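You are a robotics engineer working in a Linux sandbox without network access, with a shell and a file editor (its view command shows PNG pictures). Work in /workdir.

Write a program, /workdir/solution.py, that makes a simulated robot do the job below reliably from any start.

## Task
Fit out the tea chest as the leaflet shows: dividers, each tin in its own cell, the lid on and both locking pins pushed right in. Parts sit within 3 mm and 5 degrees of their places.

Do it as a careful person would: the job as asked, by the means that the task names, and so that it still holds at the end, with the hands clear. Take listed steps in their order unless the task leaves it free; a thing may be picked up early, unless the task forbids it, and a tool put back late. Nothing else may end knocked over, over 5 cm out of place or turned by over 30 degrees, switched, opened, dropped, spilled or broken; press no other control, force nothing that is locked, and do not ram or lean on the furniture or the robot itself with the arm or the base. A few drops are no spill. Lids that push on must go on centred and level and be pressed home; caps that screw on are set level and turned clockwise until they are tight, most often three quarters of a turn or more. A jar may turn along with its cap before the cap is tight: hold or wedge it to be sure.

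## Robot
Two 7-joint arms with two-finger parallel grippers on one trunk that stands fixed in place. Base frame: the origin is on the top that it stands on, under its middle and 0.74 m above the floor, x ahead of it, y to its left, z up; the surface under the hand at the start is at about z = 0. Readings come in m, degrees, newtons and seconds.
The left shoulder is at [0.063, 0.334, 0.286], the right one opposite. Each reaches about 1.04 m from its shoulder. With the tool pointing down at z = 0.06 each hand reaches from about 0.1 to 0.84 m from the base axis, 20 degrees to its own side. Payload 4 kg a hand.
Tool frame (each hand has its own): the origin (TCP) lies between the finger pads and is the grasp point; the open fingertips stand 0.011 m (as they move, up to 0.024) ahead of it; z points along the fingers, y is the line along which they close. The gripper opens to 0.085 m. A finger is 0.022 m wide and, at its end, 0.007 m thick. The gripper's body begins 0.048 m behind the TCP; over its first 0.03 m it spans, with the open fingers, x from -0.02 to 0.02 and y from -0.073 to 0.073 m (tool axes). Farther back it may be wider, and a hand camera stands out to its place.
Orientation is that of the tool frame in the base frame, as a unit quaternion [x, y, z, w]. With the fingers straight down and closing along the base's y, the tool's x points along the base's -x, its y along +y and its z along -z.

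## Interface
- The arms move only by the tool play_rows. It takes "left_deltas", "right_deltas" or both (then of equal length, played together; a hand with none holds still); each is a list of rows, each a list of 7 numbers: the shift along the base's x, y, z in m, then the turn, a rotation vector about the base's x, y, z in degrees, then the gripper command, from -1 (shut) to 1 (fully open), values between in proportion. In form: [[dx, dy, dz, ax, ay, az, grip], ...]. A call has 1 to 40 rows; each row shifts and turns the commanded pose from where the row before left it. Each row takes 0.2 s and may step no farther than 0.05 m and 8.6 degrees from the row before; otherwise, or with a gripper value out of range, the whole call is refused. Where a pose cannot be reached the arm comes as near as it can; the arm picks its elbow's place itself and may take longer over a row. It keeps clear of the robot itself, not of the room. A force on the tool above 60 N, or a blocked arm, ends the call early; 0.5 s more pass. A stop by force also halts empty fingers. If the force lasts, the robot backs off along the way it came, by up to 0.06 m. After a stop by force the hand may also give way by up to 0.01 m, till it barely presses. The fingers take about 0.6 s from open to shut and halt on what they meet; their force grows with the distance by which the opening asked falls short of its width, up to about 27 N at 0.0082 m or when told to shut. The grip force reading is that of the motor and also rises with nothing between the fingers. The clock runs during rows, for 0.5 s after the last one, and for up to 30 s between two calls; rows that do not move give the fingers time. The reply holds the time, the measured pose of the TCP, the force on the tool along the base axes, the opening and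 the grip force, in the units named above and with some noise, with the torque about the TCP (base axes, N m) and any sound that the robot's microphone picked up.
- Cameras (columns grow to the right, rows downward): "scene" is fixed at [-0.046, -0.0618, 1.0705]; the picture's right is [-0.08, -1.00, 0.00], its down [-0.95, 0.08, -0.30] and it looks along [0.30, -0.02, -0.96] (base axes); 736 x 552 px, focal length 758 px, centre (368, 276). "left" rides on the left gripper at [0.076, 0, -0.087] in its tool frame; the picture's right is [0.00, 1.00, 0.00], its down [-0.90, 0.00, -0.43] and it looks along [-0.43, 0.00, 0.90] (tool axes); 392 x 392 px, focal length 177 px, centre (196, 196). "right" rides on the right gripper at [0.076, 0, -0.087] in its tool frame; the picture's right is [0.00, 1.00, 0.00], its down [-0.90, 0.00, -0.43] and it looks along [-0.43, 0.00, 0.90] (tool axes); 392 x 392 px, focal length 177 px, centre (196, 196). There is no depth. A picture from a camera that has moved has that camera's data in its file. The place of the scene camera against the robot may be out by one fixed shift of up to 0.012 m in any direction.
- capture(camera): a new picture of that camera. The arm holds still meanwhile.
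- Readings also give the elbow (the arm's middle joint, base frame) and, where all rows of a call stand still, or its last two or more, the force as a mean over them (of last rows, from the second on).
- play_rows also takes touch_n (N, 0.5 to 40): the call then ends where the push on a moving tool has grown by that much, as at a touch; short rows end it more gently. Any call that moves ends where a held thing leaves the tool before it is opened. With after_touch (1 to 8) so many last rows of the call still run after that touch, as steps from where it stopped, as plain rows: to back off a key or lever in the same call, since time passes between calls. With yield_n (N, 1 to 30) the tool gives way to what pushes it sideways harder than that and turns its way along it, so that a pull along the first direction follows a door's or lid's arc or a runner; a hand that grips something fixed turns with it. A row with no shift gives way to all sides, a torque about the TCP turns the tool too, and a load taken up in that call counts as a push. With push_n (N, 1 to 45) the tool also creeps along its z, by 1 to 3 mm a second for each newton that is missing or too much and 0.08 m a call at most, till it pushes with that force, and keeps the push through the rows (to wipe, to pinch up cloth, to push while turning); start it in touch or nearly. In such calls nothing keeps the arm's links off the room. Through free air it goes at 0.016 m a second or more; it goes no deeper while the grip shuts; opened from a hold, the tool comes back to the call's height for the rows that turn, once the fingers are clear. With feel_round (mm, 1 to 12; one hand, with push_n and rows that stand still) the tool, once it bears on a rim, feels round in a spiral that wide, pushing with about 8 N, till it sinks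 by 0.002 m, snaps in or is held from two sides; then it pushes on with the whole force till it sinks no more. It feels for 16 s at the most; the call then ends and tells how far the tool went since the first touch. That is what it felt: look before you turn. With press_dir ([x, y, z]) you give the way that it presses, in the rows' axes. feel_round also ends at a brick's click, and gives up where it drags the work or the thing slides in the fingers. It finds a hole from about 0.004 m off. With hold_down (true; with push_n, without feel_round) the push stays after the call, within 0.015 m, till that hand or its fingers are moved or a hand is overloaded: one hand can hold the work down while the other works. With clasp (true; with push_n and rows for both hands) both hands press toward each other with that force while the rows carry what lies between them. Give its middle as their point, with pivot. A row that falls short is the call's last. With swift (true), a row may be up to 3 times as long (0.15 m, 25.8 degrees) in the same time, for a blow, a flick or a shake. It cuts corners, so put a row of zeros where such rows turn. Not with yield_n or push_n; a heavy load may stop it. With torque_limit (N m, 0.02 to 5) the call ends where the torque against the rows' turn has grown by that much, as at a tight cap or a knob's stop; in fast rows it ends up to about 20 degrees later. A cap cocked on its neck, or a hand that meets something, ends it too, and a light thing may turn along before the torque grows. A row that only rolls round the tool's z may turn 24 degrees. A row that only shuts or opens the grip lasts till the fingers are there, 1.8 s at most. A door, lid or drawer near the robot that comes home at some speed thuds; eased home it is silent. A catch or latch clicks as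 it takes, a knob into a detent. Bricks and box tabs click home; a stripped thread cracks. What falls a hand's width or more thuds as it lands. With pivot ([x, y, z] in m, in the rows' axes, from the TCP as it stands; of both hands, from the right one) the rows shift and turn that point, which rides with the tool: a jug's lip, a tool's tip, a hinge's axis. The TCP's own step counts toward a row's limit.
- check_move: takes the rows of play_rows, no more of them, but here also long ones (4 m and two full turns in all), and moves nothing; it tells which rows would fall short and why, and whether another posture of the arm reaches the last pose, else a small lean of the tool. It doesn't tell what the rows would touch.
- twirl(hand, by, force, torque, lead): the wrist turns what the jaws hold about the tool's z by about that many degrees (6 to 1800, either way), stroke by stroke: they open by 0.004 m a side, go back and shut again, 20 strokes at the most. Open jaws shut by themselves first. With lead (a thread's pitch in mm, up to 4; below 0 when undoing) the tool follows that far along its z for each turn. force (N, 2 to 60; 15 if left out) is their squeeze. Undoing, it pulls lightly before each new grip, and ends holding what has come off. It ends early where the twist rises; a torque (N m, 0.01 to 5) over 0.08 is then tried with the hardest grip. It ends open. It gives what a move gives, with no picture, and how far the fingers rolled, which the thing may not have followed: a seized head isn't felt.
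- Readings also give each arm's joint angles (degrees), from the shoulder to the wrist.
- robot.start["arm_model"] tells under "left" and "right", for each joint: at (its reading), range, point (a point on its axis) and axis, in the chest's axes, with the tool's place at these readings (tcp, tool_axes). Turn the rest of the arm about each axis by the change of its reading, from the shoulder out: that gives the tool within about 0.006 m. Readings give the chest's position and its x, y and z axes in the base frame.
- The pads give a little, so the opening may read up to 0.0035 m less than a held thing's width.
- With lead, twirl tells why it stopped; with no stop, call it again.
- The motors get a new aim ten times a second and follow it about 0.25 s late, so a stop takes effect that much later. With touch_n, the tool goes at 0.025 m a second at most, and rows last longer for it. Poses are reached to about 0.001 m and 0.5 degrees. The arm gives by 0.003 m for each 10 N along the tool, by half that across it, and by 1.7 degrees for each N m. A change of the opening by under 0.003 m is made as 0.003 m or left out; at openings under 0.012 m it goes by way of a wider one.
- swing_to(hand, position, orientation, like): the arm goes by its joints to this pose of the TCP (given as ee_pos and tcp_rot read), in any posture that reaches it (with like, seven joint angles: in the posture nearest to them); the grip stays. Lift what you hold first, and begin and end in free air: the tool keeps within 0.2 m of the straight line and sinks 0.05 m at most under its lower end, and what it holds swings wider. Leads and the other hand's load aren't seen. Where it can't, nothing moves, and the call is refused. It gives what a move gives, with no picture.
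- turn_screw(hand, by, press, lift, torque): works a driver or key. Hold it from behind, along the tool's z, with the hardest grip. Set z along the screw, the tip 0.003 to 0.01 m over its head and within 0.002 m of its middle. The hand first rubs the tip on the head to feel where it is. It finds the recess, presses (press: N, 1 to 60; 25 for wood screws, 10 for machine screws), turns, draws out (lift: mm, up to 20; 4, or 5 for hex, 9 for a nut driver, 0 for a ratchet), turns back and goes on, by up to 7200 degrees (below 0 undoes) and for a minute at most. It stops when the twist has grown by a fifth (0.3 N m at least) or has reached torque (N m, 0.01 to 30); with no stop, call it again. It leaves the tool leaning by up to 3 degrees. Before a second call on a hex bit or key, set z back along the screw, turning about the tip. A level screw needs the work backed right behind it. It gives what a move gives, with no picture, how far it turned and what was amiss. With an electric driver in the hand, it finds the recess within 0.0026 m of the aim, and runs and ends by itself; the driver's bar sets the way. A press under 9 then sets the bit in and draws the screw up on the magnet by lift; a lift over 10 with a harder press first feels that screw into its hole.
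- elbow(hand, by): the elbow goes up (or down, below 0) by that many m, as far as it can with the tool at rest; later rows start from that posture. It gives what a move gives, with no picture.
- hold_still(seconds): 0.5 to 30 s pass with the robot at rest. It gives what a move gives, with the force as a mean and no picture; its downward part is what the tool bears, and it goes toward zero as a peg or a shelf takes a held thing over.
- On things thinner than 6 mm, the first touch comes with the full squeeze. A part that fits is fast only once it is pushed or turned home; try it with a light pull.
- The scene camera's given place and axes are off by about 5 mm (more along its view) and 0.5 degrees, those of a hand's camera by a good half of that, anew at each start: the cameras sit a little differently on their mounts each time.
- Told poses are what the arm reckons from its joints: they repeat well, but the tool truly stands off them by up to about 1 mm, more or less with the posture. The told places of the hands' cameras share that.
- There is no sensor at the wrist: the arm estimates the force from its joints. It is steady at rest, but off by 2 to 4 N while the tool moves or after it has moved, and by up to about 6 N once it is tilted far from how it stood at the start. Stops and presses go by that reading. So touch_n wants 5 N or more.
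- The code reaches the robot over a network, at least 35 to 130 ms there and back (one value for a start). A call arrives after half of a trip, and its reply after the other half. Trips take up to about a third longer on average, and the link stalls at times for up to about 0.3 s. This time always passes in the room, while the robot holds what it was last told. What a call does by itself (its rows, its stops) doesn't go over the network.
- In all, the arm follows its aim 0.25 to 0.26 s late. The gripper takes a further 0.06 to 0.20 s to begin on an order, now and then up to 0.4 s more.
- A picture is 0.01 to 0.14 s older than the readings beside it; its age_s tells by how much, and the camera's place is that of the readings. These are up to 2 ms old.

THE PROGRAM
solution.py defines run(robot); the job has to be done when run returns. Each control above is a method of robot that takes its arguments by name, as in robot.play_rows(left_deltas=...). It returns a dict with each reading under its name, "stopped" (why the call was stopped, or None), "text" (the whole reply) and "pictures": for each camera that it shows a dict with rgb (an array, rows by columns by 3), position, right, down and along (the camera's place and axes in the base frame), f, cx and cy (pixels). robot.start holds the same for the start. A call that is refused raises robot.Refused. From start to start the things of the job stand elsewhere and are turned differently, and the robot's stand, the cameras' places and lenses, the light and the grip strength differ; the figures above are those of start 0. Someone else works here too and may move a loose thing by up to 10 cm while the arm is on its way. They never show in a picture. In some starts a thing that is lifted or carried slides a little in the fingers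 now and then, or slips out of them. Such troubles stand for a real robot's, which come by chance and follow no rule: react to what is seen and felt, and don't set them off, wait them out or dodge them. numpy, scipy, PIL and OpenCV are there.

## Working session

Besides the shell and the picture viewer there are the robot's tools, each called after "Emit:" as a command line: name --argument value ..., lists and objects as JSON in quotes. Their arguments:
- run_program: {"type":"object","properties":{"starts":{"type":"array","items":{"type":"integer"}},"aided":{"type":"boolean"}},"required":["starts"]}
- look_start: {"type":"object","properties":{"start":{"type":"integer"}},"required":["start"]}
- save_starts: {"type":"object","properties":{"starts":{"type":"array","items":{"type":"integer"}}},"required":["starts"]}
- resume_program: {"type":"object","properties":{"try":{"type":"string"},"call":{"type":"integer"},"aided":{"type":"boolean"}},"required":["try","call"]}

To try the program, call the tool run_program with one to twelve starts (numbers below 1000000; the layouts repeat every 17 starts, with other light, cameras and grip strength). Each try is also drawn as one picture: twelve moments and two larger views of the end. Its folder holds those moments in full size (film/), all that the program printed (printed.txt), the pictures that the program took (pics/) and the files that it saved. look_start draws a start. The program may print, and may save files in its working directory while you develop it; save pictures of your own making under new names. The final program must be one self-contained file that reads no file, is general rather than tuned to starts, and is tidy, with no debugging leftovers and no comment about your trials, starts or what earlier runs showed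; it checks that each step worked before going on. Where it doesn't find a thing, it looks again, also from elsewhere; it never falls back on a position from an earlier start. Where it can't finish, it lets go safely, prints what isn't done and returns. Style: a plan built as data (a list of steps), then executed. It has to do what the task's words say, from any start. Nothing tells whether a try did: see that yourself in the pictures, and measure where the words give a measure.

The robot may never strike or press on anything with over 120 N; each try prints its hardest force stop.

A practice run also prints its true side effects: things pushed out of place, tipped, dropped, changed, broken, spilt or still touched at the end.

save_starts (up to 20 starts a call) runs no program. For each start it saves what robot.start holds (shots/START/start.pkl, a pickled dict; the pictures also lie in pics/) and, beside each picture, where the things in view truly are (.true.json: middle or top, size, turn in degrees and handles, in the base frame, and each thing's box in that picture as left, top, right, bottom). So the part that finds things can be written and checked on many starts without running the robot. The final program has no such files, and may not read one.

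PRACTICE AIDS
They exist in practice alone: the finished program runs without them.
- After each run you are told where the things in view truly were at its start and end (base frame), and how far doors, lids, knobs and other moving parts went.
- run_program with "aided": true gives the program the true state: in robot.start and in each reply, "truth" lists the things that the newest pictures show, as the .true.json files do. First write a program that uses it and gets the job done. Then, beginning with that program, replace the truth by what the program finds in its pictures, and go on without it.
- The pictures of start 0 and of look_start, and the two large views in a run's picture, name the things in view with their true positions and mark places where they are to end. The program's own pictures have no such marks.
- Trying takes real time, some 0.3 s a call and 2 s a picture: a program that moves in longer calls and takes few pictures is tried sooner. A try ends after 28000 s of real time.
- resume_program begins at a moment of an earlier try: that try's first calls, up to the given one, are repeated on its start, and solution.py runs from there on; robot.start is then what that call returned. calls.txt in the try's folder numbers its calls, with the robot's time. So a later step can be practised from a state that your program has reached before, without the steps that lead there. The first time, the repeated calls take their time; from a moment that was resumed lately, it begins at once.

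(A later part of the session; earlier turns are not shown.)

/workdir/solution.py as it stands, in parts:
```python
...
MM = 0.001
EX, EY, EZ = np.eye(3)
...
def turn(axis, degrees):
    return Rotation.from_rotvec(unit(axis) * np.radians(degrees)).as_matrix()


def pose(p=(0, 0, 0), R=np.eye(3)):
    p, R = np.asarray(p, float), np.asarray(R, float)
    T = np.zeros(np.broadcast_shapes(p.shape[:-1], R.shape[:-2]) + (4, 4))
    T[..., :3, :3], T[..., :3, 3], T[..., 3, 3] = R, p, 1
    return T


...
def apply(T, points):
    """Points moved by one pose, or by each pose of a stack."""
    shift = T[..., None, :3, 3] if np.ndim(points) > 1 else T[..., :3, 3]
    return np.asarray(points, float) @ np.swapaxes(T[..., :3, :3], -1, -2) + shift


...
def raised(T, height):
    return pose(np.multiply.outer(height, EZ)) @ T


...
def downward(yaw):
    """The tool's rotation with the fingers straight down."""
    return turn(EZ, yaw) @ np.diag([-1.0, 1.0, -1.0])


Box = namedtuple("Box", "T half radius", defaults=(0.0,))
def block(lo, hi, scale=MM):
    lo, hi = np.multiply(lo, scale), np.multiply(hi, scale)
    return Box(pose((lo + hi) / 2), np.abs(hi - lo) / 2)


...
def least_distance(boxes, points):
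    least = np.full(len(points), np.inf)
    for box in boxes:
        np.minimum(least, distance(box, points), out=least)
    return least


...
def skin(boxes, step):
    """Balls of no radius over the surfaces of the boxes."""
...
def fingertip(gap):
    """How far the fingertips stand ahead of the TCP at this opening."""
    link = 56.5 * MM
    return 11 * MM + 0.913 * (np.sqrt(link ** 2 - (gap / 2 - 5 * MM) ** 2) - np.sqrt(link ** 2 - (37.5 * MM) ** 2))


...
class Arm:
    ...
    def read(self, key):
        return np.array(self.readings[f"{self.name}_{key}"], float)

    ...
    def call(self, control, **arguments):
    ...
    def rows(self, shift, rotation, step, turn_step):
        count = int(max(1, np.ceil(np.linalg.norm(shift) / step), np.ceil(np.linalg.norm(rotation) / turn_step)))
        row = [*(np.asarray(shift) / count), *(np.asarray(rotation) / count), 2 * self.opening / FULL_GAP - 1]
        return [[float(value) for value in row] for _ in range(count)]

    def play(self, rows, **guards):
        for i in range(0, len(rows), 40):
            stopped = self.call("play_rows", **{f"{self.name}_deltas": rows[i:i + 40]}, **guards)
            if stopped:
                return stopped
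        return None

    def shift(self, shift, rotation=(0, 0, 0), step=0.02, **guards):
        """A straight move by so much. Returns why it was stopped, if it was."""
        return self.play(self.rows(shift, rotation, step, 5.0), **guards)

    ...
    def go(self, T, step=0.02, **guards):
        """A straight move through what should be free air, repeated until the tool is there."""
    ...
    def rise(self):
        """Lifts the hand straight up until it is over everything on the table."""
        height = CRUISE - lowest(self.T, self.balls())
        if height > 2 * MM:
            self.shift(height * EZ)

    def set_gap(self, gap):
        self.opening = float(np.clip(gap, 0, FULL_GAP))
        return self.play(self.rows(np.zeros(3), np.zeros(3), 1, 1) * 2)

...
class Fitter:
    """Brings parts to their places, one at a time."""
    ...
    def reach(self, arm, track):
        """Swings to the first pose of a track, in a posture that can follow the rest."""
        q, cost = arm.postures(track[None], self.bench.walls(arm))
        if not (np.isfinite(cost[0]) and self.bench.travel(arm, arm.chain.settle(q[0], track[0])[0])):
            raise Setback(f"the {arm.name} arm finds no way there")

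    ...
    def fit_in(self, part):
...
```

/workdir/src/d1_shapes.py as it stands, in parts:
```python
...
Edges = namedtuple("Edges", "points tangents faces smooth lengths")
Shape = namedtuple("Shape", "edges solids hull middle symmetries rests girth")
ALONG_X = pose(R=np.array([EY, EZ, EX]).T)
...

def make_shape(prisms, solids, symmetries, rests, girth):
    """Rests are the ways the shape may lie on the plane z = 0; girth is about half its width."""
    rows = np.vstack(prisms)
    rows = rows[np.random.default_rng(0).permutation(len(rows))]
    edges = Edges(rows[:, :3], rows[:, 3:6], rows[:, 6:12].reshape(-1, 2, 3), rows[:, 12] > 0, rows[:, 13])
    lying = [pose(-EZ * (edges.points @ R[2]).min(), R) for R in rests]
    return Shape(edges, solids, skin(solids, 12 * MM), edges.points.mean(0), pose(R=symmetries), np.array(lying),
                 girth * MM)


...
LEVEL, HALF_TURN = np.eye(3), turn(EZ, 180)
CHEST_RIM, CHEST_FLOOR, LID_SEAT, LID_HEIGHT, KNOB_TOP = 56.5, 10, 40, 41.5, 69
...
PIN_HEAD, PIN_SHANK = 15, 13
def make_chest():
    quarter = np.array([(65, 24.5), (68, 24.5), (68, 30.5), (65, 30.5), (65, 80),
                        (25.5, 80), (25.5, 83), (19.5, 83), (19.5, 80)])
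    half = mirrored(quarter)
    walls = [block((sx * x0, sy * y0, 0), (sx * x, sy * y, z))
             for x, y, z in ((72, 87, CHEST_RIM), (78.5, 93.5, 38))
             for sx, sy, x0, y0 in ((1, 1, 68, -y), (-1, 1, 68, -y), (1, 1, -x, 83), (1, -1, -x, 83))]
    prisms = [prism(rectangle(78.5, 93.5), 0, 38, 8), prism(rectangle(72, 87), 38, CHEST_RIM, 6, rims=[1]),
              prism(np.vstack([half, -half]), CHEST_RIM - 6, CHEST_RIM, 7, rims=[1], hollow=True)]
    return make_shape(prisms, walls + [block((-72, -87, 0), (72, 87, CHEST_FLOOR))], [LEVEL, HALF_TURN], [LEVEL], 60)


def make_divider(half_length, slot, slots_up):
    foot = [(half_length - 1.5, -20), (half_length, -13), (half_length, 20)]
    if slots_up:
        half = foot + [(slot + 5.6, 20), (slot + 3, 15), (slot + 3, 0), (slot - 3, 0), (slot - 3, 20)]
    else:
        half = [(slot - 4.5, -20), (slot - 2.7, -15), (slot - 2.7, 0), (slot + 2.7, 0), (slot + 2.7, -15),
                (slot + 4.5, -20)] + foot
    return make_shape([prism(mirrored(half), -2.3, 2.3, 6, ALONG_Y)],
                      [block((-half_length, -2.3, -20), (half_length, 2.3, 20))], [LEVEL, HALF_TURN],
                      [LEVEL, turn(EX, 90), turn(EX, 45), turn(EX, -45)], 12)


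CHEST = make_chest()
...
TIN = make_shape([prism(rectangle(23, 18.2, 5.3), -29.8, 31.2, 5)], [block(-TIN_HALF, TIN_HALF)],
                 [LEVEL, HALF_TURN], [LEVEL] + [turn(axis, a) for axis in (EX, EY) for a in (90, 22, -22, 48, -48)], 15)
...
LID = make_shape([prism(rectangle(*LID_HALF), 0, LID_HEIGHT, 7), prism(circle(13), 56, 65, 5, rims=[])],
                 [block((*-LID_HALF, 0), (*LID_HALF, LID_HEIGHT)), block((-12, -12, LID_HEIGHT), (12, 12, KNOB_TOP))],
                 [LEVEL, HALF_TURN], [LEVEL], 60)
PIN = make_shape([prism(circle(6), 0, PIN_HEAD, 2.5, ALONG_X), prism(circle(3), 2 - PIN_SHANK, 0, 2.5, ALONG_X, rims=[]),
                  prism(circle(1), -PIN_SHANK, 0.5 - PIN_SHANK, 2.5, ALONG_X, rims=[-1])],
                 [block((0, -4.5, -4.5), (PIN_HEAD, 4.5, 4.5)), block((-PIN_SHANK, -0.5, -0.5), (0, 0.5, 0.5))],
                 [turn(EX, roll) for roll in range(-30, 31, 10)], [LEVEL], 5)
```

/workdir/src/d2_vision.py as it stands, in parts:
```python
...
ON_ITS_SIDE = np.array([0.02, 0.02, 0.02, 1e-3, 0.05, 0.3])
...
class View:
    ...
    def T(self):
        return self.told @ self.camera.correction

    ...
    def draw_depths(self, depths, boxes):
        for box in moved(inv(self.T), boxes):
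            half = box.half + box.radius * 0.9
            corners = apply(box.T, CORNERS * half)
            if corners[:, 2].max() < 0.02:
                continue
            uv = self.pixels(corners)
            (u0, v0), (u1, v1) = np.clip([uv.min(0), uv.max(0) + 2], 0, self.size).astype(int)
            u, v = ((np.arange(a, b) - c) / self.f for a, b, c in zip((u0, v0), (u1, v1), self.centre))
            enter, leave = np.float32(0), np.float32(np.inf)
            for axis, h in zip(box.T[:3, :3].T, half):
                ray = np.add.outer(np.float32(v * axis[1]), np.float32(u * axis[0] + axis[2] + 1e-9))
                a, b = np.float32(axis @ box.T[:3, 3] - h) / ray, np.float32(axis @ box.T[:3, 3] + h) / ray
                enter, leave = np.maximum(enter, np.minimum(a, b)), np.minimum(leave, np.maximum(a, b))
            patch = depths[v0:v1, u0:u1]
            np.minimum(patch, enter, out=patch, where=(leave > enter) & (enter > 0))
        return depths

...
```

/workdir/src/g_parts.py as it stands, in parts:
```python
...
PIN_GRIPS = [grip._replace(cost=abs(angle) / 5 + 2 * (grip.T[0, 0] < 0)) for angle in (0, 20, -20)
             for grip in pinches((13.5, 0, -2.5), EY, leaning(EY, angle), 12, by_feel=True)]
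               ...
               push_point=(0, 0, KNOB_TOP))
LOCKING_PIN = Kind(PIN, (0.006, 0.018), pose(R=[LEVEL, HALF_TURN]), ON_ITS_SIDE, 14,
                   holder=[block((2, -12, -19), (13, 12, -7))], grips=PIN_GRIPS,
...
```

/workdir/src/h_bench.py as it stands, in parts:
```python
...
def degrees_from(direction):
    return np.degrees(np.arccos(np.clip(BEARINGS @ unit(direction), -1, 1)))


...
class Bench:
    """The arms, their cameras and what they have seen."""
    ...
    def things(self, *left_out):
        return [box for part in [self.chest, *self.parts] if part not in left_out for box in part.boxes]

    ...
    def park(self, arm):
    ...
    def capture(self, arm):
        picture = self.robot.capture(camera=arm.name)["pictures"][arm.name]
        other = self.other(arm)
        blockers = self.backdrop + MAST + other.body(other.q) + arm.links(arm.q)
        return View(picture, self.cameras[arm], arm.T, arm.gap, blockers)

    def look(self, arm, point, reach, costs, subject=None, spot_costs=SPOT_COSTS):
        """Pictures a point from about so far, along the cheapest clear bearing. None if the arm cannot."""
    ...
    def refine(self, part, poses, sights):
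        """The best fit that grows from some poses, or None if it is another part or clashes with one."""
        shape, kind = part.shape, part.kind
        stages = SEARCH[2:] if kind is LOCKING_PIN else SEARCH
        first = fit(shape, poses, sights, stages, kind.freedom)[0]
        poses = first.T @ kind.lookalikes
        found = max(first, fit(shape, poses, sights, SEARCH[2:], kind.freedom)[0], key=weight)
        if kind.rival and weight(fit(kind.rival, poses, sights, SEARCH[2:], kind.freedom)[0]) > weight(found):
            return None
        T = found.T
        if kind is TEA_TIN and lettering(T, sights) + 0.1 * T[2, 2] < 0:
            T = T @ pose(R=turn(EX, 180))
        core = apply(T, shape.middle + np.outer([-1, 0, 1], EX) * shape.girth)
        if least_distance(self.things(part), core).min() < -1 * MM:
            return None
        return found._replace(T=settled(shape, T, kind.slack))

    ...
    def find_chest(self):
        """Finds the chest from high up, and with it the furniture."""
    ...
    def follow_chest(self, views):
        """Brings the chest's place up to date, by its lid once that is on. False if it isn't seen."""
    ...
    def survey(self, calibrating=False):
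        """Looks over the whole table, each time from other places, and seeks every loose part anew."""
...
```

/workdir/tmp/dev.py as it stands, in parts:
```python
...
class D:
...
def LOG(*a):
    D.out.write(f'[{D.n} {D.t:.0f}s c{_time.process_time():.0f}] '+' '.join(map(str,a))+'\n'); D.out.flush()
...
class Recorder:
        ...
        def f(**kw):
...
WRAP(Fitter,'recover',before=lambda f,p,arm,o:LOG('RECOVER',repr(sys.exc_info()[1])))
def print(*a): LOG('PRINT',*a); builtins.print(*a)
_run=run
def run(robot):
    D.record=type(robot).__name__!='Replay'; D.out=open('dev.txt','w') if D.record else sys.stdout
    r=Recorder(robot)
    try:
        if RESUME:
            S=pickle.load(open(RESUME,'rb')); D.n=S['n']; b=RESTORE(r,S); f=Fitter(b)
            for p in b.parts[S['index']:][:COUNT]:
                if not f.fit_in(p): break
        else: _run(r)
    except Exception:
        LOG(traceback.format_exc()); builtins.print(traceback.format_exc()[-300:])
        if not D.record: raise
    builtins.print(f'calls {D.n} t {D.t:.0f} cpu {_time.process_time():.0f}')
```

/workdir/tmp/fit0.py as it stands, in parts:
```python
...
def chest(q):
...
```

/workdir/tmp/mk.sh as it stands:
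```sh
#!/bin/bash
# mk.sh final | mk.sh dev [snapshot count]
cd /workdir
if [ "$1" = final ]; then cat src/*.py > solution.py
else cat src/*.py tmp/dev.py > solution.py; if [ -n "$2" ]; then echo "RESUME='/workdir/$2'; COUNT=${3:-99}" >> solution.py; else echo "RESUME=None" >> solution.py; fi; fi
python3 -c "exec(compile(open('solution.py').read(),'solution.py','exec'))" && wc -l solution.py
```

View /workdir/tmp/a.png

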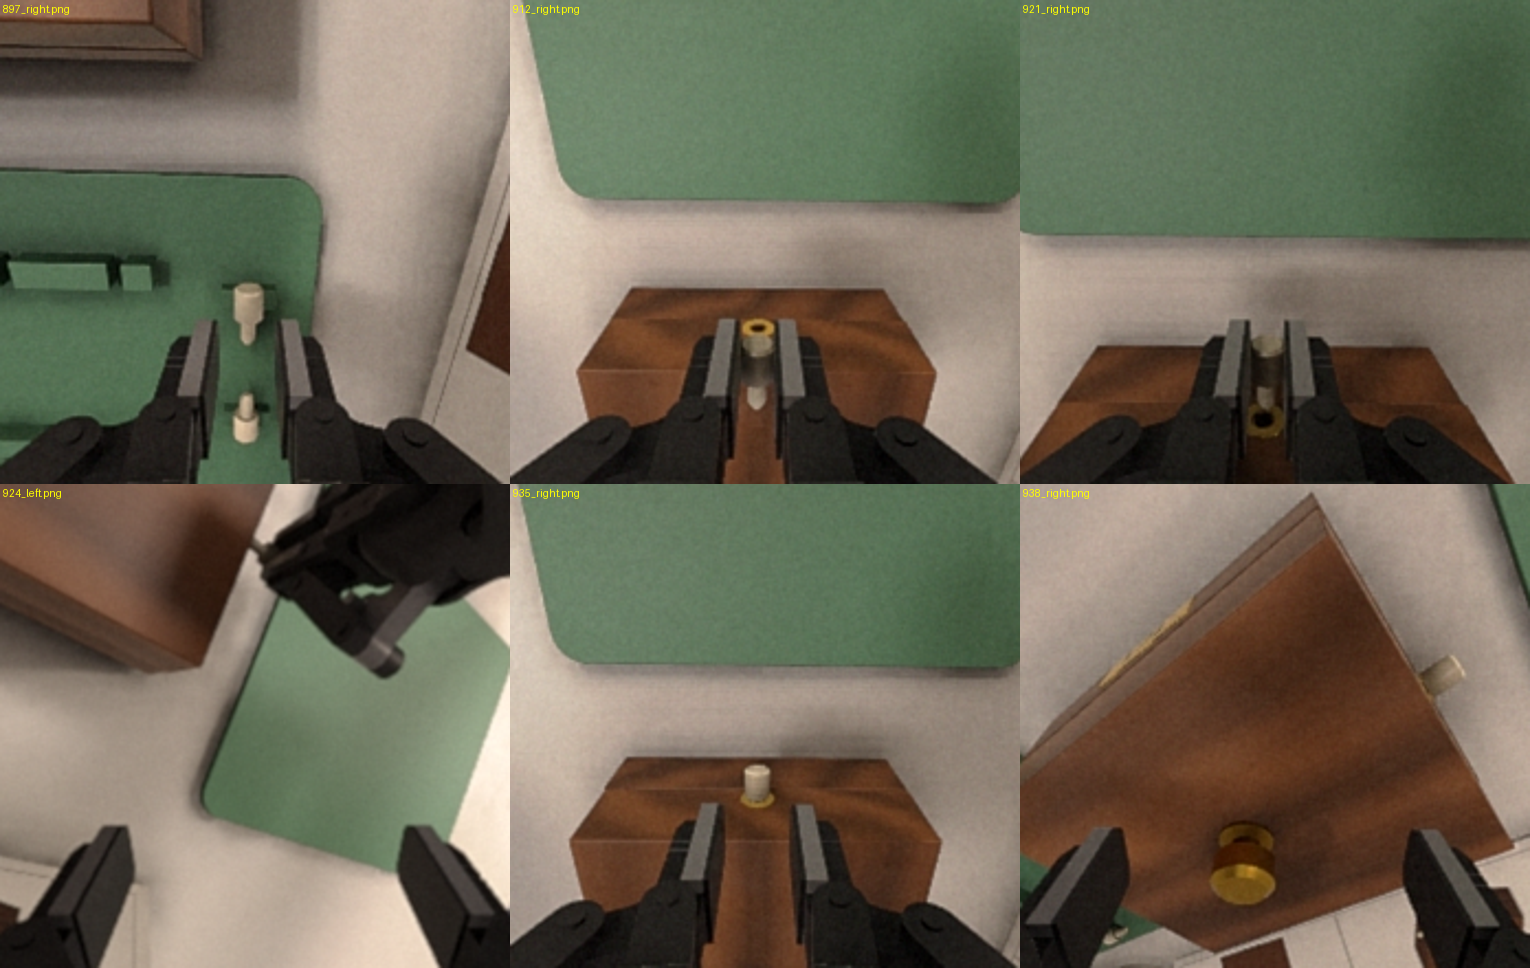

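```bash
cd /workdir; python3 - <<'E'
def sub(p,a,b):
    p='/workdir/'+p; s=open(p).read(); assert s.count(a)==1,(p,a,s.count(a)); open(p,'w').write(s.replace(a,b))
sub('src/g_parts.py','pose(R=[LEVEL, HALF_TURN]), ON_ITS_SIDE, 14,','pose([0 * EX, PIN_HEAD * MM * EX], [LEVEL, HALF_TURN]), ON_ITS_SIDE, 14,')
sub('src/h_bench.py','''        core = apply(T, shape.middle + np.outer([-1, 0, 1], EX) * shape.girth)
        if least_distance(self.things(part), core).min() < -1 * MM:
            return None
''','''        core = apply(T, shape.core)
        if least_distance(self.things(part), core).min() < -1 * MM:
            return None
''')
sub('src/d1_shapes.py','"edges solids hull middle symmetries rests girth")','"edges solids hull core middle symmetries rests girth")')
sub('src/d1_shapes.py','''    return Shape(edges, solids, skin(solids, 12 * MM), edges.points.mean(0), pose(R=symmetries), np.array(lying),
                 girth * MM)''','''    core = skin([Box(solids[0].T, np.maximum(solids[0].half - 4.5 * MM, MM / 10))] if core is None else core, 3 * MM)
    return Shape(edges, solids, skin(solids, 12 * MM), core[:, :3], edges.points.mean(0), pose(R=symmetries),
                 np.array(lying), girth * MM)''')
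sub('src/d1_shapes.py','''def make_shape(prisms, solids, symmetries, rests, girth):
    """Rests are the ways the shape may lie on the plane z = 0; girth is about half its width."""''','''def make_shape(prisms, solids, symmetries, rests, girth, core=None):
    """Rests are the ways the shape may lie on the plane z = 0; girth is about half its width.

    The core is a region that nothing else can take up, even if the pose is a little off.
    """''')
sub('src/d1_shapes.py','''                 [LEVEL, HALF_TURN], [LEVEL], 60)
PIN''','''                 [LEVEL, HALF_TURN], [LEVEL], 60, [block((-72, -87, LID_HEIGHT - 3), (72, 87, LID_HEIGHT - 2))])
PIN''')
sub('src/d1_shapes.py','''                      [LEVEL, turn(EX, 90), turn(EX, 45), turn(EX, -45)], 12)''','''                      [LEVEL, turn(EX, 90), turn(EX, 45), turn(EX, -45)], 12, [block((-12, -0.1, -15), (12, 0.1, 15))])''')
sub('src/d2_vision.py','''np.float32(u * axis[0] + axis[2] + 1e-9))''','''np.float32(u * axis[0] + axis[2])) + 1e-12''')
sub('tmp/dev.py','''        else: _run(r)
''','''        elif EXP: EXP(r)
        else: _run(r)
''')
sub('tmp/dev.py','''    builtins.print(f'calls {D.n} t {D.t:.0f} cpu {_time.process_time():.0f}')''','''    import resource
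    builtins.print(f'calls {D.n} t {D.t:.0f} cpu {_time.process_time():.0f} rss {resource.getrusage(0).ru_maxrss//1024} real {_time.time()-T0:.0f}')
EXP=None; T0=_time.time()''')
sub('tmp/dev.py',"def print(*a): LOG('PRINT',*a); builtins.print(*a)","def print(*a):\n    LOG('PRINT',*a)\n    if str(a[0]).startswith(('Not done','The tea','Stopped')): builtins.print(str(a[0])[:100])")
E
cat > tmp/exp1.py <<'E'
def EXP(r):
    b=Bench(r); f=Fitter(b); b.find_chest(); b.survey(calibrating=True)
    for p in b.parts[-3:]:
        if not f.fit_in(p): return
    def side(p,arm):
        b.park(b.other(arm))
        for d in (-EX+.45*EZ, EZ+.3*p.T[:3,0]):
            v=b.look(arm,p.middle,.13,degrees_from(d)/5,p); LOG('side view',[t for t in D.truth if 'pin' in t['name'] or 'lid' in t['name']])
    for p,arm in zip(b.parts[-2:],b.arms):
        side(p,arm); b.park(arm)
        other=b.other(arm); out=p.T[:3,0]
        # other hand holds the lid down off-centre
        hold=b.chest.T@pose((0,other.side*.05,.0815+fingertip(0)),downward(90 if other.side>0 else 270))
        tr=np.array([raised(hold,.06),raised(hold,.006),hold]); other.set_gap(0); f.reach(other,tr); other.go(tr[1])
        other.shift(-.012*EZ,step=.002,touch_n=6); LOG('touch lid',other.T[:3,3]*1000-hold[:3,3]*1000)
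        other.play(other.rows(np.zeros(3),np.zeros(3),1,1)*8,push_n=35,hold_down=True); LOG('held',other.T[:3,3]*1000-hold[:3,3]*1000,other.read('force'))
        goal=p.T@pose(np.multiply(p.kind.push_point,MM)+fingertip(0)*EZ,downward(180))
        ready=pose(out*.008)@goal; tr=np.array([raised(ready,.07),ready,goal]); arm.set_gap(0)
        f.reach(arm,tr); arm.go(ready); arm.call('hold_still',seconds=.5); LOG('ready',arm.read('force'))
        arm.shift(-out*.006,step=.002)
        for i in range(16):
            arm.play(arm.rows(-out*.0007,np.zeros(3),1,1)+arm.rows(np.zeros(3),np.zeros(3),1,1)*2)
            LOG('push',np.round((arm.T-goal)[:3,3]@out*1000,2),arm.read('force'),other.read('force'),[(t['centre'],t['tilt']) for t in D.truth if 'pin' in t['name'] or 'lid' in t['name']])
            if abs(arm.read('force')@out)>38: break
        arm.shift(out*.012,step=.004); arm.rise(); other.shift(.03*EZ); other.rise(); b.park(other)
        side(p,arm); b.follow_chest([b.capture(arm)])
        # pull test
        g=PIN_GRIPS[0] if PIN_GRIPS[0].cost==0 else PIN_GRIPS[1]
        G=p.T@g.T; tr=np.array([raised(G,.07),G]); arm.set_gap(.02); f.reach(arm,tr); arm.go(G); arm.set_gap(0); LOG('gripped',arm.gap,arm.read('force'))
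        for i in range(5):
            arm.play(arm.rows(out*.0006,np.zeros(3),1,1)+arm.rows(np.zeros(3),np.zeros(3),1,1)*2)
            LOG('pull',np.round((arm.T-G)[:3,3]@out*1000,2),arm.read('force'),[(t['centre'],t['tilt']) for t in D.truth if 'pin' in t['name'] or 'lid' in t['name']])
        arm.shift(-out*.003,step=.001); arm.set_gap(.022); arm.shift(out*.012); arm.rise(); side(p,arm); b.park(arm)
E
tmp/mk.sh dev; cat tmp/exp1.py >> solution.py; python3 -c "exec(open('solution.py').read()); print(LID.core.shape,TIN.core.shape,CHEST.core.shape,PIN.core.shape)"
```

```text
1957 solution.pyTraceback (most recent call last):
  File "<string>", line 1, in <module>
    exec(open('solution.py').read()); print(LID.core.shape,TIN.core.shape,CHEST.core.shape,PIN.core.shape)
                                      ~~~~~^^^^^^^^^^^^^^^^^^^^^^^^^^^^^^^^^^^^^^^^^^^^^^^^^^^^^^^^^^^^^^^
  File "<string>", line 1938, in print
  File "<string>", line 1846, in LOG
AttributeError: 'NoneType' object has no attribute 'write'
```

Emit:
run_program --starts '[11,5]' --aided true

```text
start 11: the program ran to its end; ended at 738 s after 434 calls; force stops 0; side effects: none; picture: runs/011_start11/film.png
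truly, at the start (base frame, m): long divider middle [0.241, -0.197, 0.029], turned -90.0 degrees; short divider middle [0.331, -0.198, 0.029], turned -90.0 degrees; long divider middle [0.286, -0.198, 0.029], turned -90.0 degrees; short divider middle [0.376, -0.198, 0.029], turned -90.0 degrees; red tea tin middle [0.427, -0.314, 0.041], turned 99.0 degrees; blue tea tin middle [0.324, 0.205, 0.041], turned -90.0 degrees; yellow tea tin middle [0.331, -0.325, 0.041], turned -130.0 degrees; green tea tin middle [0.167, 0.245, 0.032], turned 92.0 degrees; black tea tin middle [0.241, -0.326, 0.041], turned 127.0 degrees; orange tea tin middle [0.197, 0.345, 0.032], turned -32.0 degrees; purple tea tin middle [0.476, 0.202, 0.041], turned -62.0 degrees; white tea tin middle [0.257, 0.459, 0.038], turned 121.0 degrees; pink tea tin middle [0.389, 0.205, 0.041], turned -90.0 degrees; chest lid middle [0.408, 0.383, 0.044], turned -112.0 degrees; locking pin middle [0.431, -0.167, 0.019], turned 90.0 degrees; locking pin middle [0.43, -0.224, 0.019], turned -90.0 degrees
truly, at the end (base frame, m): long divider middle [0.241, -0.197, 0.029], turned -90.0 degrees; short divider middle [0.331, -0.198, 0.029], turned -90.0 degrees; long divider middle [0.286, -0.198, 0.029], turned -90.0 degrees; short divider middle [0.376, -0.198, 0.029], turned -90.0 degrees; red tea tin middle [0.427, -0.314, 0.041], turned 99.0 degrees; blue tea tin middle [0.324, 0.205, 0.041], turned -90.0 degrees; yellow tea tin middle [0.331, -0.325, 0.041], turned -130.0 degrees; green tea tin middle [0.167, 0.245, 0.032], turned 92.0 degrees; black tea tin middle [0.241, -0.326, 0.041], turned 127.0 degrees; orange tea tin middle [0.197, 0.345, 0.032], turned -32.0 degrees; purple tea tin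 middle [0.476, 0.202, 0.041], turned -62.0 degrees; white tea tin middle [0.257, 0.459, 0.038], turned 121.0 degrees; pink tea tin middle [0.389, 0.205, 0.041], turned -90.0 degrees; chest lid middle [0.334, 0.026, 0.075], turned 90.0 degrees; locking pin middle [0.334, 0.122, 0.048], turned 91.0 degrees
calls 434 t 738 cpu 28 rss 295 real 638

start 5: the program ran to its end; ended at 993 s after 540 calls; force stops 0; side effects: none; picture: runs/011_start5/film.png
truly, at the start (base frame, m): long divider middle [0.251, -0.105, 0.029], turned -88.0 degrees; short divider middle [0.341, -0.102, 0.029], turned -88.0 degrees; long divider middle [0.296, -0.104, 0.029], turned -88.0 degrees; short divider middle [0.386, -0.1, 0.029], turned -88.0 degrees; red tea tin middle [0.441, -0.187, 0.041], turned 32.0 degrees; blue tea tin middle [0.332, 0.326, 0.041], turned -91.0 degrees; yellow tea tin middle [0.332, -0.227, 0.041], turned 143.0 degrees; green tea tin middle [0.267, 0.346, 0.041], turned -91.0 degrees; black tea tin middle [0.239, -0.247, 0.041], turned -53.0 degrees; orange tea tin middle [0.159, 0.334, 0.032], turned 20.0 degrees; purple tea tin middle [0.464, 0.282, 0.038], turned 117.0 degrees; white tea tin middle [0.094, 0.473, 0.032], turned 101.0 degrees; pink tea tin middle [0.397, 0.325, 0.041], turned -91.0 degrees; chest lid middle [0.403, 0.47, 0.044], turned -91.0 degrees; locking pin middle [0.44, -0.066, 0.019], turned 92.0 degrees; locking pin middle [0.442, -0.124, 0.019], turned -88.0 degrees
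truly, at the end (base frame, m): long divider middle [0.252, -0.105, 0.029], turned -88.0 degrees; short divider middle [0.341, -0.102, 0.029], turned -88.0 degrees; long divider middle [0.296, -0.104, 0.029], turned -88.0 degrees; short divider middle [0.386, -0.1, 0.029], turned -88.0 degrees; red tea tin middle [0.441, -0.187, 0.041], turned 32.0 degrees; blue tea tin middle [0.332, 0.326, 0.041], turned -91.0 degrees; yellow tea tin middle [0.332, -0.227, 0.041], turned 143.0 degrees; green tea tin middle [0.267, 0.346, 0.041], turned -91.0 degrees; black tea tin middle [0.239, -0.247, 0.041], turned -53.0 degrees; orange tea tin middle [0.159, 0.334, 0.032], turned 20.0 degrees; purple tea tin middle [0.464, 0.282, 0.038], turned 117.0 degrees; white tea tin middle [0.094, 0.473, 0.032], turned 101.0 degrees; pink tea tin middle [0.397, 0.325, 0.041], turned -91.0 degrees; chest lid middle [0.334, 0.135, 0.075], turned -90.0 degrees; locking pin middle [0.333, 0.023, 0.006], turned -90.0 degrees; locking pin middle [0.334, 0.231, 0.048], turned 90.0 degrees
calls 540 t 993 cpu 76 rss 326 real 720
```

```bash
cd /workdir; cat > tmp/log.sh <<'E'
#!/bin/bash
# log.sh RUN [from-pattern] : compact dev log
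sed 's/stopped in row [0-9]* (\(left\|right\) hand): the force on the tool changed by as much as was asked/touch/' /workdir/runs/$1/dev.txt | grep -v "follow True\|fit_in .* True\|confirm True" | sed -n "/${2:-.}/,/${3:-NEVERMATCH}/p" | sed "s/'size': \[[^]]*\], //g; s/, 'foot_top_z': \[[^]]*\]//g; s/'name': //g; s/'centre': //g" | cut -c1-${W:-170}
E
chmod +x tmp/log.sh; W=230 tmp/log.sh 011_start11 "===== lid"
```

```text
[68 128s c17] ===== lid
[75 153s c17] locate [407.1 382.6   9.2] y157.6 t0.0 2 views merit 0.56 | truth d=[-0.9 -0.4  0.2] y-112.0 t0
[75 153s c17] choose left cost 0.3 tilts 0/0 w26 open52 drop0 home=True [333.9  26.   40. ] y0.1 t0.0
[93 172s c18] picked gap 26.1 held-nominal [-0.1  0.5 -0.5] | truth d=[-0.2 -0.7  0.2] y-112.0 t0
[95 178s c18]   follow False chest [333.9  26.    0. ] y0.1 t0.0
[113 210s c18]   inspect 2 views d(tool) [ 0.2  0.  -0.7] [-0.  -0.1 -0.2] sup 0.36 | truth d=[-0.7  1.5  1.4] y90.0 t0
[118 217s c18]    stop: touch [333.5  26.1 118.3] F [-1.2, -1.2, -1.8] touch 7
[119 218s c18]   stroke True tcp-goal [-0.9 -0.4  0.8] F [-3.9 -0.1  8. ] gap 26.1
[126 226s c19]   shortfall 1.8 [-0.5 -0.5  0.8] [0.5 0.2 0.2] | truth d=[-1.1 -0.   0.8] y90.0 t0
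[126 226s c19] ===== left pin
[132 239s c19] locate [ 430.5 -222.4   19. ] y-90.4 t0.0 2 views merit 0.50 | truth d=[ 0.5  0.6 -0. ] y-90.0 t0
[132 239s c19] choose right cost 1.8 tilts 0/0 w12 open19 drop0 home=True [334.3 120.1  48.3] y90.0 t0.0
[148 263s c19]    stop: touch [ 430.7 -236.4   39.8] F [-0.9, 0.3, 2.2] touch 6
[152 268s c19] picked gap 11.7 held-nominal [-0.2  0.1 -1. ] | truth d=[0.5 0.9 0. ] y-90.0 t0
[168 294s c21]   inspect 2 views d(tool) [0. 0. 0.] [0. 0. 0.] sup 0.09 | truth d=[-0.4 -0.2 -0.3] y90.0 t0
[173 299s c21]   stroke True tcp-goal [ 0.1 -1.7  0.1] F [-1.   2.5  1.9] gap 11.7
[180 306s c21]   shortfall 1.7 [1.6 0.3 0.8] [-0.  -0.5  0.6] | truth d=[-0.7  0.6  1.1] y90.0 t7
[180 306s c21] ===== right pin
[185 316s c22] locate [ 430.8 -167.9   19.2] y89.2 t0.0 2 views merit 0.48 | truth d=[-0.2  0.1  0.2] y90.0 t0
[185 316s c22] choose left cost 1.6 tilts 0/0 w12 open19 drop0 home=True [334.8 -68.6  48.3] y-90.0 t0.0
[203 350s c22]    stop: touch [ 430.9 -153.7   39.8] F [-1.2, -0.1, 0.8] touch 6
[207 355s c22] picked gap 11.7 held-nominal [-0.4  0.  -0.2] | truth d=[0.2 0.2 0.4] y89.0 t0
[223 387s c24]   inspect 2 views d(tool) [0. 0. 0.] [0. 0. 0.] sup 0.11 | truth d=[-0.2  1.5  0.5] y-90.0 t0
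[228 392s c24]   stroke True tcp-goal [-0.2  3.   0.5] F [-0.9 -2.3  2. ] gap 11.7
[235 400s c25] confirm False
[242 416s c25] locate [333. -68.  51.] y-95.7 t0.0 2 views merit 0.21 | truth d=[-1.1 -0.   3. ] y-90.0 t7
[242 416s c25]   shortfall 1.6 [ 1.2 -0.6  2.7] [ 0.   0.  -5.9] | truth d=[-1.1 -0.   3. ] y-90.0 t7
[244 417s c25] REFUSED swing_to it found no way there; nothing moved
[249 427s c25] side view [{'pink tea tin', [0.389, 0.205, 0.041], 'yaw': -90.0, 'tilt': 0}, {'chest lid', [0.334, 0.026, 0.075], 'yaw': 90.0, 'tilt': 0}, {'locking pin', [0.334, -0.069, 0.048], 'yaw': -90.0, 'tilt': 7}, {'locking 
[255 440s c26] side view [{'pink tea tin', [0.389, 0.205, 0.041], 'yaw': -90.0, 'tilt': 0}, {'chest lid', [0.334, 0.026, 0.075], 'yaw': 90.0, 'tilt': 0}, {'locking pin', [0.334, -0.069, 0.048], 'yaw': -90.0, 'tilt': 7}, {'locking 
[264 456s c26]    stop: touch [333.9 -23.3 106.7] F [-1.5, 0.4, 2.8] touch 6
[264 456s c26] touch lid [0.4 0.3 1.4]
[265 458s c26] held [0.2 0.2 1.2] [-7.1 -6.3 35.6]
[273 469s c26] ready [-1.1  0.   0.5]
[275 471s c26] push 1.58 [-1.2  0.3  1.2] [-6.9 -6.1 35.4] [([0.389, 0.205, 0.041], 0), ([0.334, 0.026, 0.074], 0), ([0.334, -0.069, 0.048], 8), ([0.335, 0.122, 0.048], 8)]
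[276 472s c26] push 0.88 [-0.8  0.7  0.7] [-6.9 -6.  35.4] [([0.389, 0.205, 0.041], 0), ([0.334, 0.026, 0.074], 0), ([0.334, -0.069, 0.048], 8), ([0.334, 0.121, 0.048], 7)]
[277 474s c26] push 0.08 [-1.6  0.1  0.8] [-6.9 -6.  35.4] [([0.389, 0.205, 0.041], 0), ([0.334, 0.026, 0.074], 0), ([0.334, -0.069, 0.048], 8), ([0.334, 0.121, 0.048], 0)]
[278 475s c26] push -0.02 [-2.4  0.8  1.7] [-6.8 -6.1 35.4] [([0.389, 0.205, 0.041], 0), ([0.334, 0.026, 0.074], 0), ([0.334, -0.069, 0.048], 8), ([0.335, 0.121, 0.048], 2)]
[279 476s c26] push -0.02 [-1.1  2.6  0.6] [-6.8 -6.  35.4] [([0.389, 0.205, 0.041], 0), ([0.334, 0.026, 0.074], 0), ([0.334, -0.069, 0.048], 8), ([0.334, 0.121, 0.048], 2)]
[280 477s c26] push -0.12 [-1.4  3.6  0.8] [-6.9 -6.  35.5] [([0.389, 0.205, 0.041], 0), ([0.334, 0.026, 0.074], 0), ([0.334, -0.069, 0.048], 8), ([0.334, 0.121, 0.048], 2)]
[281 478s c26] push -0.12 [-1.3  6.1  1.4] [-6.8 -6.  35.4] [([0.389, 0.205, 0.041], 0), ([0.334, 0.026, 0.074], 0), ([0.334, -0.069, 0.048], 8), ([0.334, 0.121, 0.048], 2)]
[282 479s c26] push -0.12 [-1.3  6.2  1.3] [-6.8 -6.  35.4] [([0.389, 0.205, 0.041], 0), ([0.334, 0.026, 0.074], 0), ([0.334, -0.069, 0.048], 8), ([0.334, 0.121, 0.048], 2)]
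[283 481s c26] push -0.22 [-0.3  7.6  1.3] [-6.7 -6.  35.4] [([0.389, 0.205, 0.041], 0), ([0.334, 0.026, 0.074], 0), ([0.334, -0.069, 0.048], 8), ([0.334, 0.121, 0.048], 2)]
[284 482s c26] push -0.22 [-1.3  8.6  1.7] [-6.8 -6.  35.4] [([0.389, 0.205, 0.041], 0), ([0.334, 0.026, 0.074], 0), ([0.334, -0.069, 0.048], 8), ([0.334, 0.121, 0.048], 2)]
[285 483s c26] push -0.22 [-0.2 10.1  1.9] [-6.8 -6.  35.4] [([0.389, 0.205, 0.041], 0), ([0.334, 0.026, 0.074], 0), ([0.334, -0.069, 0.048], 8), ([0.334, 0.121, 0.048], 2)]
[286 484s c26] push -0.32 [-1.4 11.   2.2] [-6.8 -6.1 35.4] [([0.389, 0.205, 0.041], 0), ([0.334, 0.026, 0.074], 0), ([0.334, -0.069, 0.048], 8), ([0.334, 0.121, 0.048], 2)]
[287 485s c26] push -0.32 [-0.5 12.4  2.3] [-6.7 -6.1 35.4] [([0.389, 0.205, 0.041], 0), ([0.334, 0.026, 0.074], 0), ([0.334, -0.069, 0.048], 8), ([0.334, 0.121, 0.048], 2)]
[288 486s c26] push -0.42 [-0.5 15.   3. ] [-6.6 -6.2 35.4] [([0.389, 0.205, 0.041], 0), ([0.334, 0.026, 0.074], 0), ([0.334, -0.069, 0.048], 8), ([0.334, 0.121, 0.048], 2)]
[289 488s c26] push -0.42 [-0.5 14.9  3. ] [-6.6 -6.1 35.4] [([0.389, 0.205, 0.041], 0), ([0.334, 0.026, 0.074], 0), ([0.334, -0.069, 0.048], 8), ([0.334, 0.121, 0.048], 2)]
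[290 489s c26] push -0.52 [ 0.6 16.8  3.1] [-6.6 -6.1 35.3] [([0.389, 0.205, 0.041], 0), ([0.334, 0.026, 0.074], 0), ([0.334, -0.069, 0.048], 8), ([0.334, 0.121, 0.048], 2)]
[301 509s c26] side view [{'pink tea tin', [0.389, 0.205, 0.041], 'yaw': -90.0, 'tilt': 0}, {'chest lid', [0.334, 0.026, 0.075], 'yaw': 90.0, 'tilt': 0}, {'locking pin', [0.334, -0.069, 0.048], 'yaw': -90.0, 'tilt': 7}, {'locking 
[307 523s c26] side view [{'pink tea tin', [0.389, 0.205, 0.041], 'yaw': -90.0, 'tilt': 0}, {'chest lid', [0.334, 0.026, 0.075], 'yaw': 90.0, 'tilt': 0}, {'locking pin', [0.334, -0.069, 0.048], 'yaw': -90.0, 'tilt': 7}, {'locking 
[315 533s c26] gripped 0.0117 [-2.  -0.7  0.5]
[316 534s c26] pull 0.77 [-1.4 -1.   0.6] [([0.389, 0.205, 0.041], 0), ([0.334, 0.026, 0.075], 0), ([0.334, -0.07, 0.048], 7), ([0.334, 0.122, 0.048], 5)]
[317 535s c26] pull 0.77 [-1.4 -1.   0.7] [([0.389, 0.205, 0.041], 0), ([0.334, 0.026, 0.075], 0), ([0.334, -0.07, 0.048], 7), ([0.334, 0.122, 0.048], 5)]
[318 536s c26] pull 2.17 [-1.9 -0.5  0.6] [([0.389, 0.205, 0.041], 0), ([0.334, 0.026, 0.075], 0), ([0.334, -0.07, 0.048], 7), ([0.334, 0.123, 0.048], 5)]
[319 538s c26] pull 2.17 [-1.8 -0.6  0.6] [([0.389, 0.205, 0.041], 0), ([0.334, 0.026, 0.075], 0), ([0.334, -0.07, 0.048], 7), ([0.334, 0.123, 0.048], 5)]
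[320 539s c26] pull 2.17 [-1.8 -0.6  0.6] [([0.389, 0.205, 0.041], 0), ([0.334, 0.026, 0.075], 0), ([0.334, -0.07, 0.048], 7), ([0.334, 0.123, 0.048], 5)]
[330 556s c27] side view [{'pink tea tin', [0.389, 0.205, 0.041], 'yaw': -90.0, 'tilt': 0}, {'chest lid', [0.334, 0.026, 0.075], 'yaw': 90.0, 'tilt': 0}, {'locking pin', [0.334, -0.07, 0.048], 'yaw': -90.0, 'tilt': 7}, {'locking p
[336 570s c27] side view [{'pink tea tin', [0.389, 0.205, 0.041], 'yaw': -90.0, 'tilt': 0}, {'chest lid', [0.334, 0.026, 0.075], 'yaw': 90.0, 'tilt': 0}, {'locking pin', [0.334, -0.07, 0.048], 'yaw': -90.0, 'tilt': 7}, {'locking p
[342 582s c27] side view [{'pink tea tin', [0.389, 0.205, 0.041], 'yaw': -90.0, 'tilt': 0}, {'chest lid', [0.334, 0.026, 0.075], 'yaw': 90.0, 'tilt': 0}, {'locking pin', [0.334, -0.07, 0.048], 'yaw': -90.0, 'tilt': 7}, {'locking p
[348 596s c27] side view [{'pink tea tin', [0.389, 0.205, 0.041], 'yaw': -90.0, 'tilt': 0}, {'chest lid', [0.334, 0.026, 0.075], 'yaw': 90.0, 'tilt': 0}, {'locking pin', [0.334, -0.07, 0.048], 'yaw': -90.0, 'tilt': 7}, {'locking p
[358 616s c27]    stop: touch [333.1  77.4 106.5] F [-2.1, 0.9, 1.9] touch 6
[358 616s c27] touch lid [-0.5  0.6  1.2]
[359 618s c27] held [-0.5  0.6  1.1] [-8.5  7.2 36.2]
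[367 629s c27] ready [-1.1  1.3  1.3]
[369 631s c27] push 1.43 [-0.9 -1.6  2.5] [-8.3  6.9 36.2] [([0.389, 0.205, 0.041], 0), ([0.334, 0.026, 0.074], 0), ([0.334, -0.069, 0.048], 6), ([0.334, 0.122, 0.048], 9)]
[370 633s c27] push 0.93 [-1.4  0.7  0.9] [-8.3  6.9 36.2] [([0.389, 0.205, 0.041], 0), ([0.334, 0.026, 0.074], 0), ([0.334, -0.069, 0.048], 0), ([0.334, 0.122, 0.048], 9)]
[371 634s c27] push 0.83 [-0.8 -1.7  1.3] [-8.2  6.9 36.2] [([0.389, 0.205, 0.041], 0), ([0.334, 0.026, 0.074], 0), ([0.334, -0.069, 0.048], 0), ([0.334, 0.122, 0.048], 9)]
[372 635s c27] push 0.83 [-0.9 -1.7  1.3] [-8.2  6.8 36.2] [([0.389, 0.205, 0.041], 0), ([0.334, 0.026, 0.074], 0), ([0.334, -0.069, 0.048], 0), ([0.334, 0.122, 0.048], 9)]
[373 636s c27] push 0.83 [-1.4 -3.   1.8] [-8.2  6.8 36.1] [([0.389, 0.205, 0.041], 0), ([0.334, 0.026, 0.074], 0), ([0.334, -0.069, 0.048], 0), ([0.334, 0.122, 0.048], 9)]
[374 637s c27] push 0.83 [-0.2 -4.2  1.8] [-8.2  6.8 36.1] [([0.389, 0.205, 0.041], 0), ([0.334, 0.026, 0.074], 0), ([0.334, -0.069, 0.048], 0), ([0.334, 0.122, 0.048], 9)]
[375 638s c27] push 0.73 [-0.8 -5.4  2.3] [-8.1  6.8 36. ] [([0.389, 0.205, 0.041], 0), ([0.334, 0.026, 0.074], 0), ([0.334, -0.069, 0.048], 0), ([0.334, 0.122, 0.048], 9)]
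[376 640s c27] push 0.63 [-0.3 -7.7  2.9] [-8.1  6.8 36.2] [([0.389, 0.205, 0.041], 0), ([0.334, 0.026, 0.074], 0), ([0.334, -0.069, 0.048], 0), ([0.334, 0.122, 0.048], 9)]
[377 641s c27] push 0.63 [-0.3 -7.7  2.8] [-8.1  6.8 36. ] [([0.389, 0.205, 0.041], 0), ([0.334, 0.026, 0.074], 0), ([0.334, -0.069, 0.048], 0), ([0.334, 0.122, 0.048], 9)]
[378 642s c27] push 0.63 [-1.  -9.   3.4] [-8.1  6.9 36.2] [([0.389, 0.205, 0.041], 0), ([0.334, 0.026, 0.074], 0), ([0.334, -0.069, 0.048], 0), ([0.334, 0.122, 0.048], 9)]
[379 643s c27] push 0.63 [  0.1 -10.    3.3] [-8.   6.9 36. ] [([0.389, 0.205, 0.041], 0), ([0.334, 0.026, 0.074], 0), ([0.334, -0.069, 0.048], 0), ([0.334, 0.122, 0.048], 9)]
[380 644s c27] push 0.53 [ -0.6 -11.3   4. ] [-8.   6.9 36. ] [([0.389, 0.205, 0.041], 0), ([0.334, 0.026, 0.074], 0), ([0.334, -0.069, 0.048], 0), ([0.334, 0.122, 0.048], 9)]
[381 645s c27] push 0.53 [  0.6 -12.3   4. ] [-8.   6.7 36. ] [([0.389, 0.205, 0.041], 0), ([0.334, 0.026, 0.074], 0), ([0.334, -0.069, 0.048], 0), ([0.334, 0.122, 0.048], 9)]
[382 646s c27] push 0.43 [ -0.2 -13.6   4.6] [-8.   6.8 36.1] [([0.389, 0.205, 0.041], 0), ([0.334, 0.026, 0.074], 0), ([0.334, -0.069, 0.048], 0), ([0.334, 0.122, 0.048], 9)]
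[383 648s c27] push 0.43 [ -0.2 -13.6   4.6] [-7.9  6.9 36. ] [([0.389, 0.205, 0.041], 0), ([0.334, 0.026, 0.074], 0), ([0.334, -0.069, 0.048], 0), ([0.334, 0.122, 0.048], 9)]
[384 649s c27] push 0.23 [  0.1 -15.9   5.2] [-8.  7. 36.] [([0.389, 0.205, 0.041], 0), ([0.334, 0.026, 0.074], 0), ([0.334, -0.069, 0.048], 0), ([0.334, 0.122, 0.048], 9)]
[396 671s c28] side view [{'pink tea tin', [0.389, 0.205, 0.041], 'yaw': -90.0, 'tilt': 0}, {'chest lid', [0.335, 0.026, 0.075], 'yaw': 90.0, 'tilt': 0}, {'locking pin', [0.334, -0.069, 0.048], 'yaw': -90.0, 'tilt': 7}, {'locking 
[402 685s c28] side view [{'pink tea tin', [0.389, 0.205, 0.041], 'yaw': -90.0, 'tilt': 0}, {'chest lid', [0.335, 0.026, 0.075], 'yaw': 90.0, 'tilt': 0}, {'locking pin', [0.334, -0.069, 0.048], 'yaw': -90.0, 'tilt': 7}, {'locking 
[410 695s c28] gripped 0.0117 [-1.1 -0.2 -0.1]
[411 696s c28] pull 0.51 [-1.1 -0.2 -0.1] [([0.389, 0.205, 0.041], 0), ([0.335, 0.026, 0.075], 0), ([0.335, -0.069, 0.048], 6), ([0.334, 0.122, 0.048], 7)]
[412 697s c28] pull 1.31 [-0.8  1.4  1.4] [([0.389, 0.205, 0.041], 0), ([0.334, 0.026, 0.075], 0), ([0.334, -0.07, 0.048], 6), ([0.334, 0.122, 0.048], 7)]
[413 698s c28] pull 1.81 [-2.4  0.9  1.9] [([0.389, 0.205, 0.041], 0), ([0.334, 0.026, 0.075], 0), ([0.335, -0.071, 0.048], 6), ([0.334, 0.122, 0.048], 7)]
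[414 699s c28] pull 2.61 [-2.2  0.8  1.2] [([0.389, 0.205, 0.041], 0), ([0.334, 0.026, 0.075], 0), ([0.334, -0.071, 0.048], 6), ([0.334, 0.122, 0.048], 7)]
[415 700s c28] pull 2.61 [-2.3  0.7  1.2] [([0.389, 0.205, 0.041], 0), ([0.334, 0.026, 0.075], 0), ([0.334, -0.071, 0.048], 6), ([0.334, 0.122, 0.048], 7)]
[425 718s c28] side view [{'pink tea tin', [0.389, 0.205, 0.041], 'yaw': -90.0, 'tilt': 0}, {'chest lid', [0.334, 0.026, 0.075], 'yaw': 90.0, 'tilt': 0}, {'locking pin', [0.335, -0.07, 0.048], 'yaw': -90.0, 'tilt': 7}, {'locking p
[431 733s c28] side view [{'pink tea tin', [0.389, 0.205, 0.041], 'yaw': -90.0, 'tilt': 0}, {'chest lid', [0.334, 0.026, 0.075], 'yaw': 90.0, 'tilt': 0}, {'locking pin', [0.335, -0.07, 0.048], 'yaw': -90.0, 'tilt': 7}, {'locking p
```

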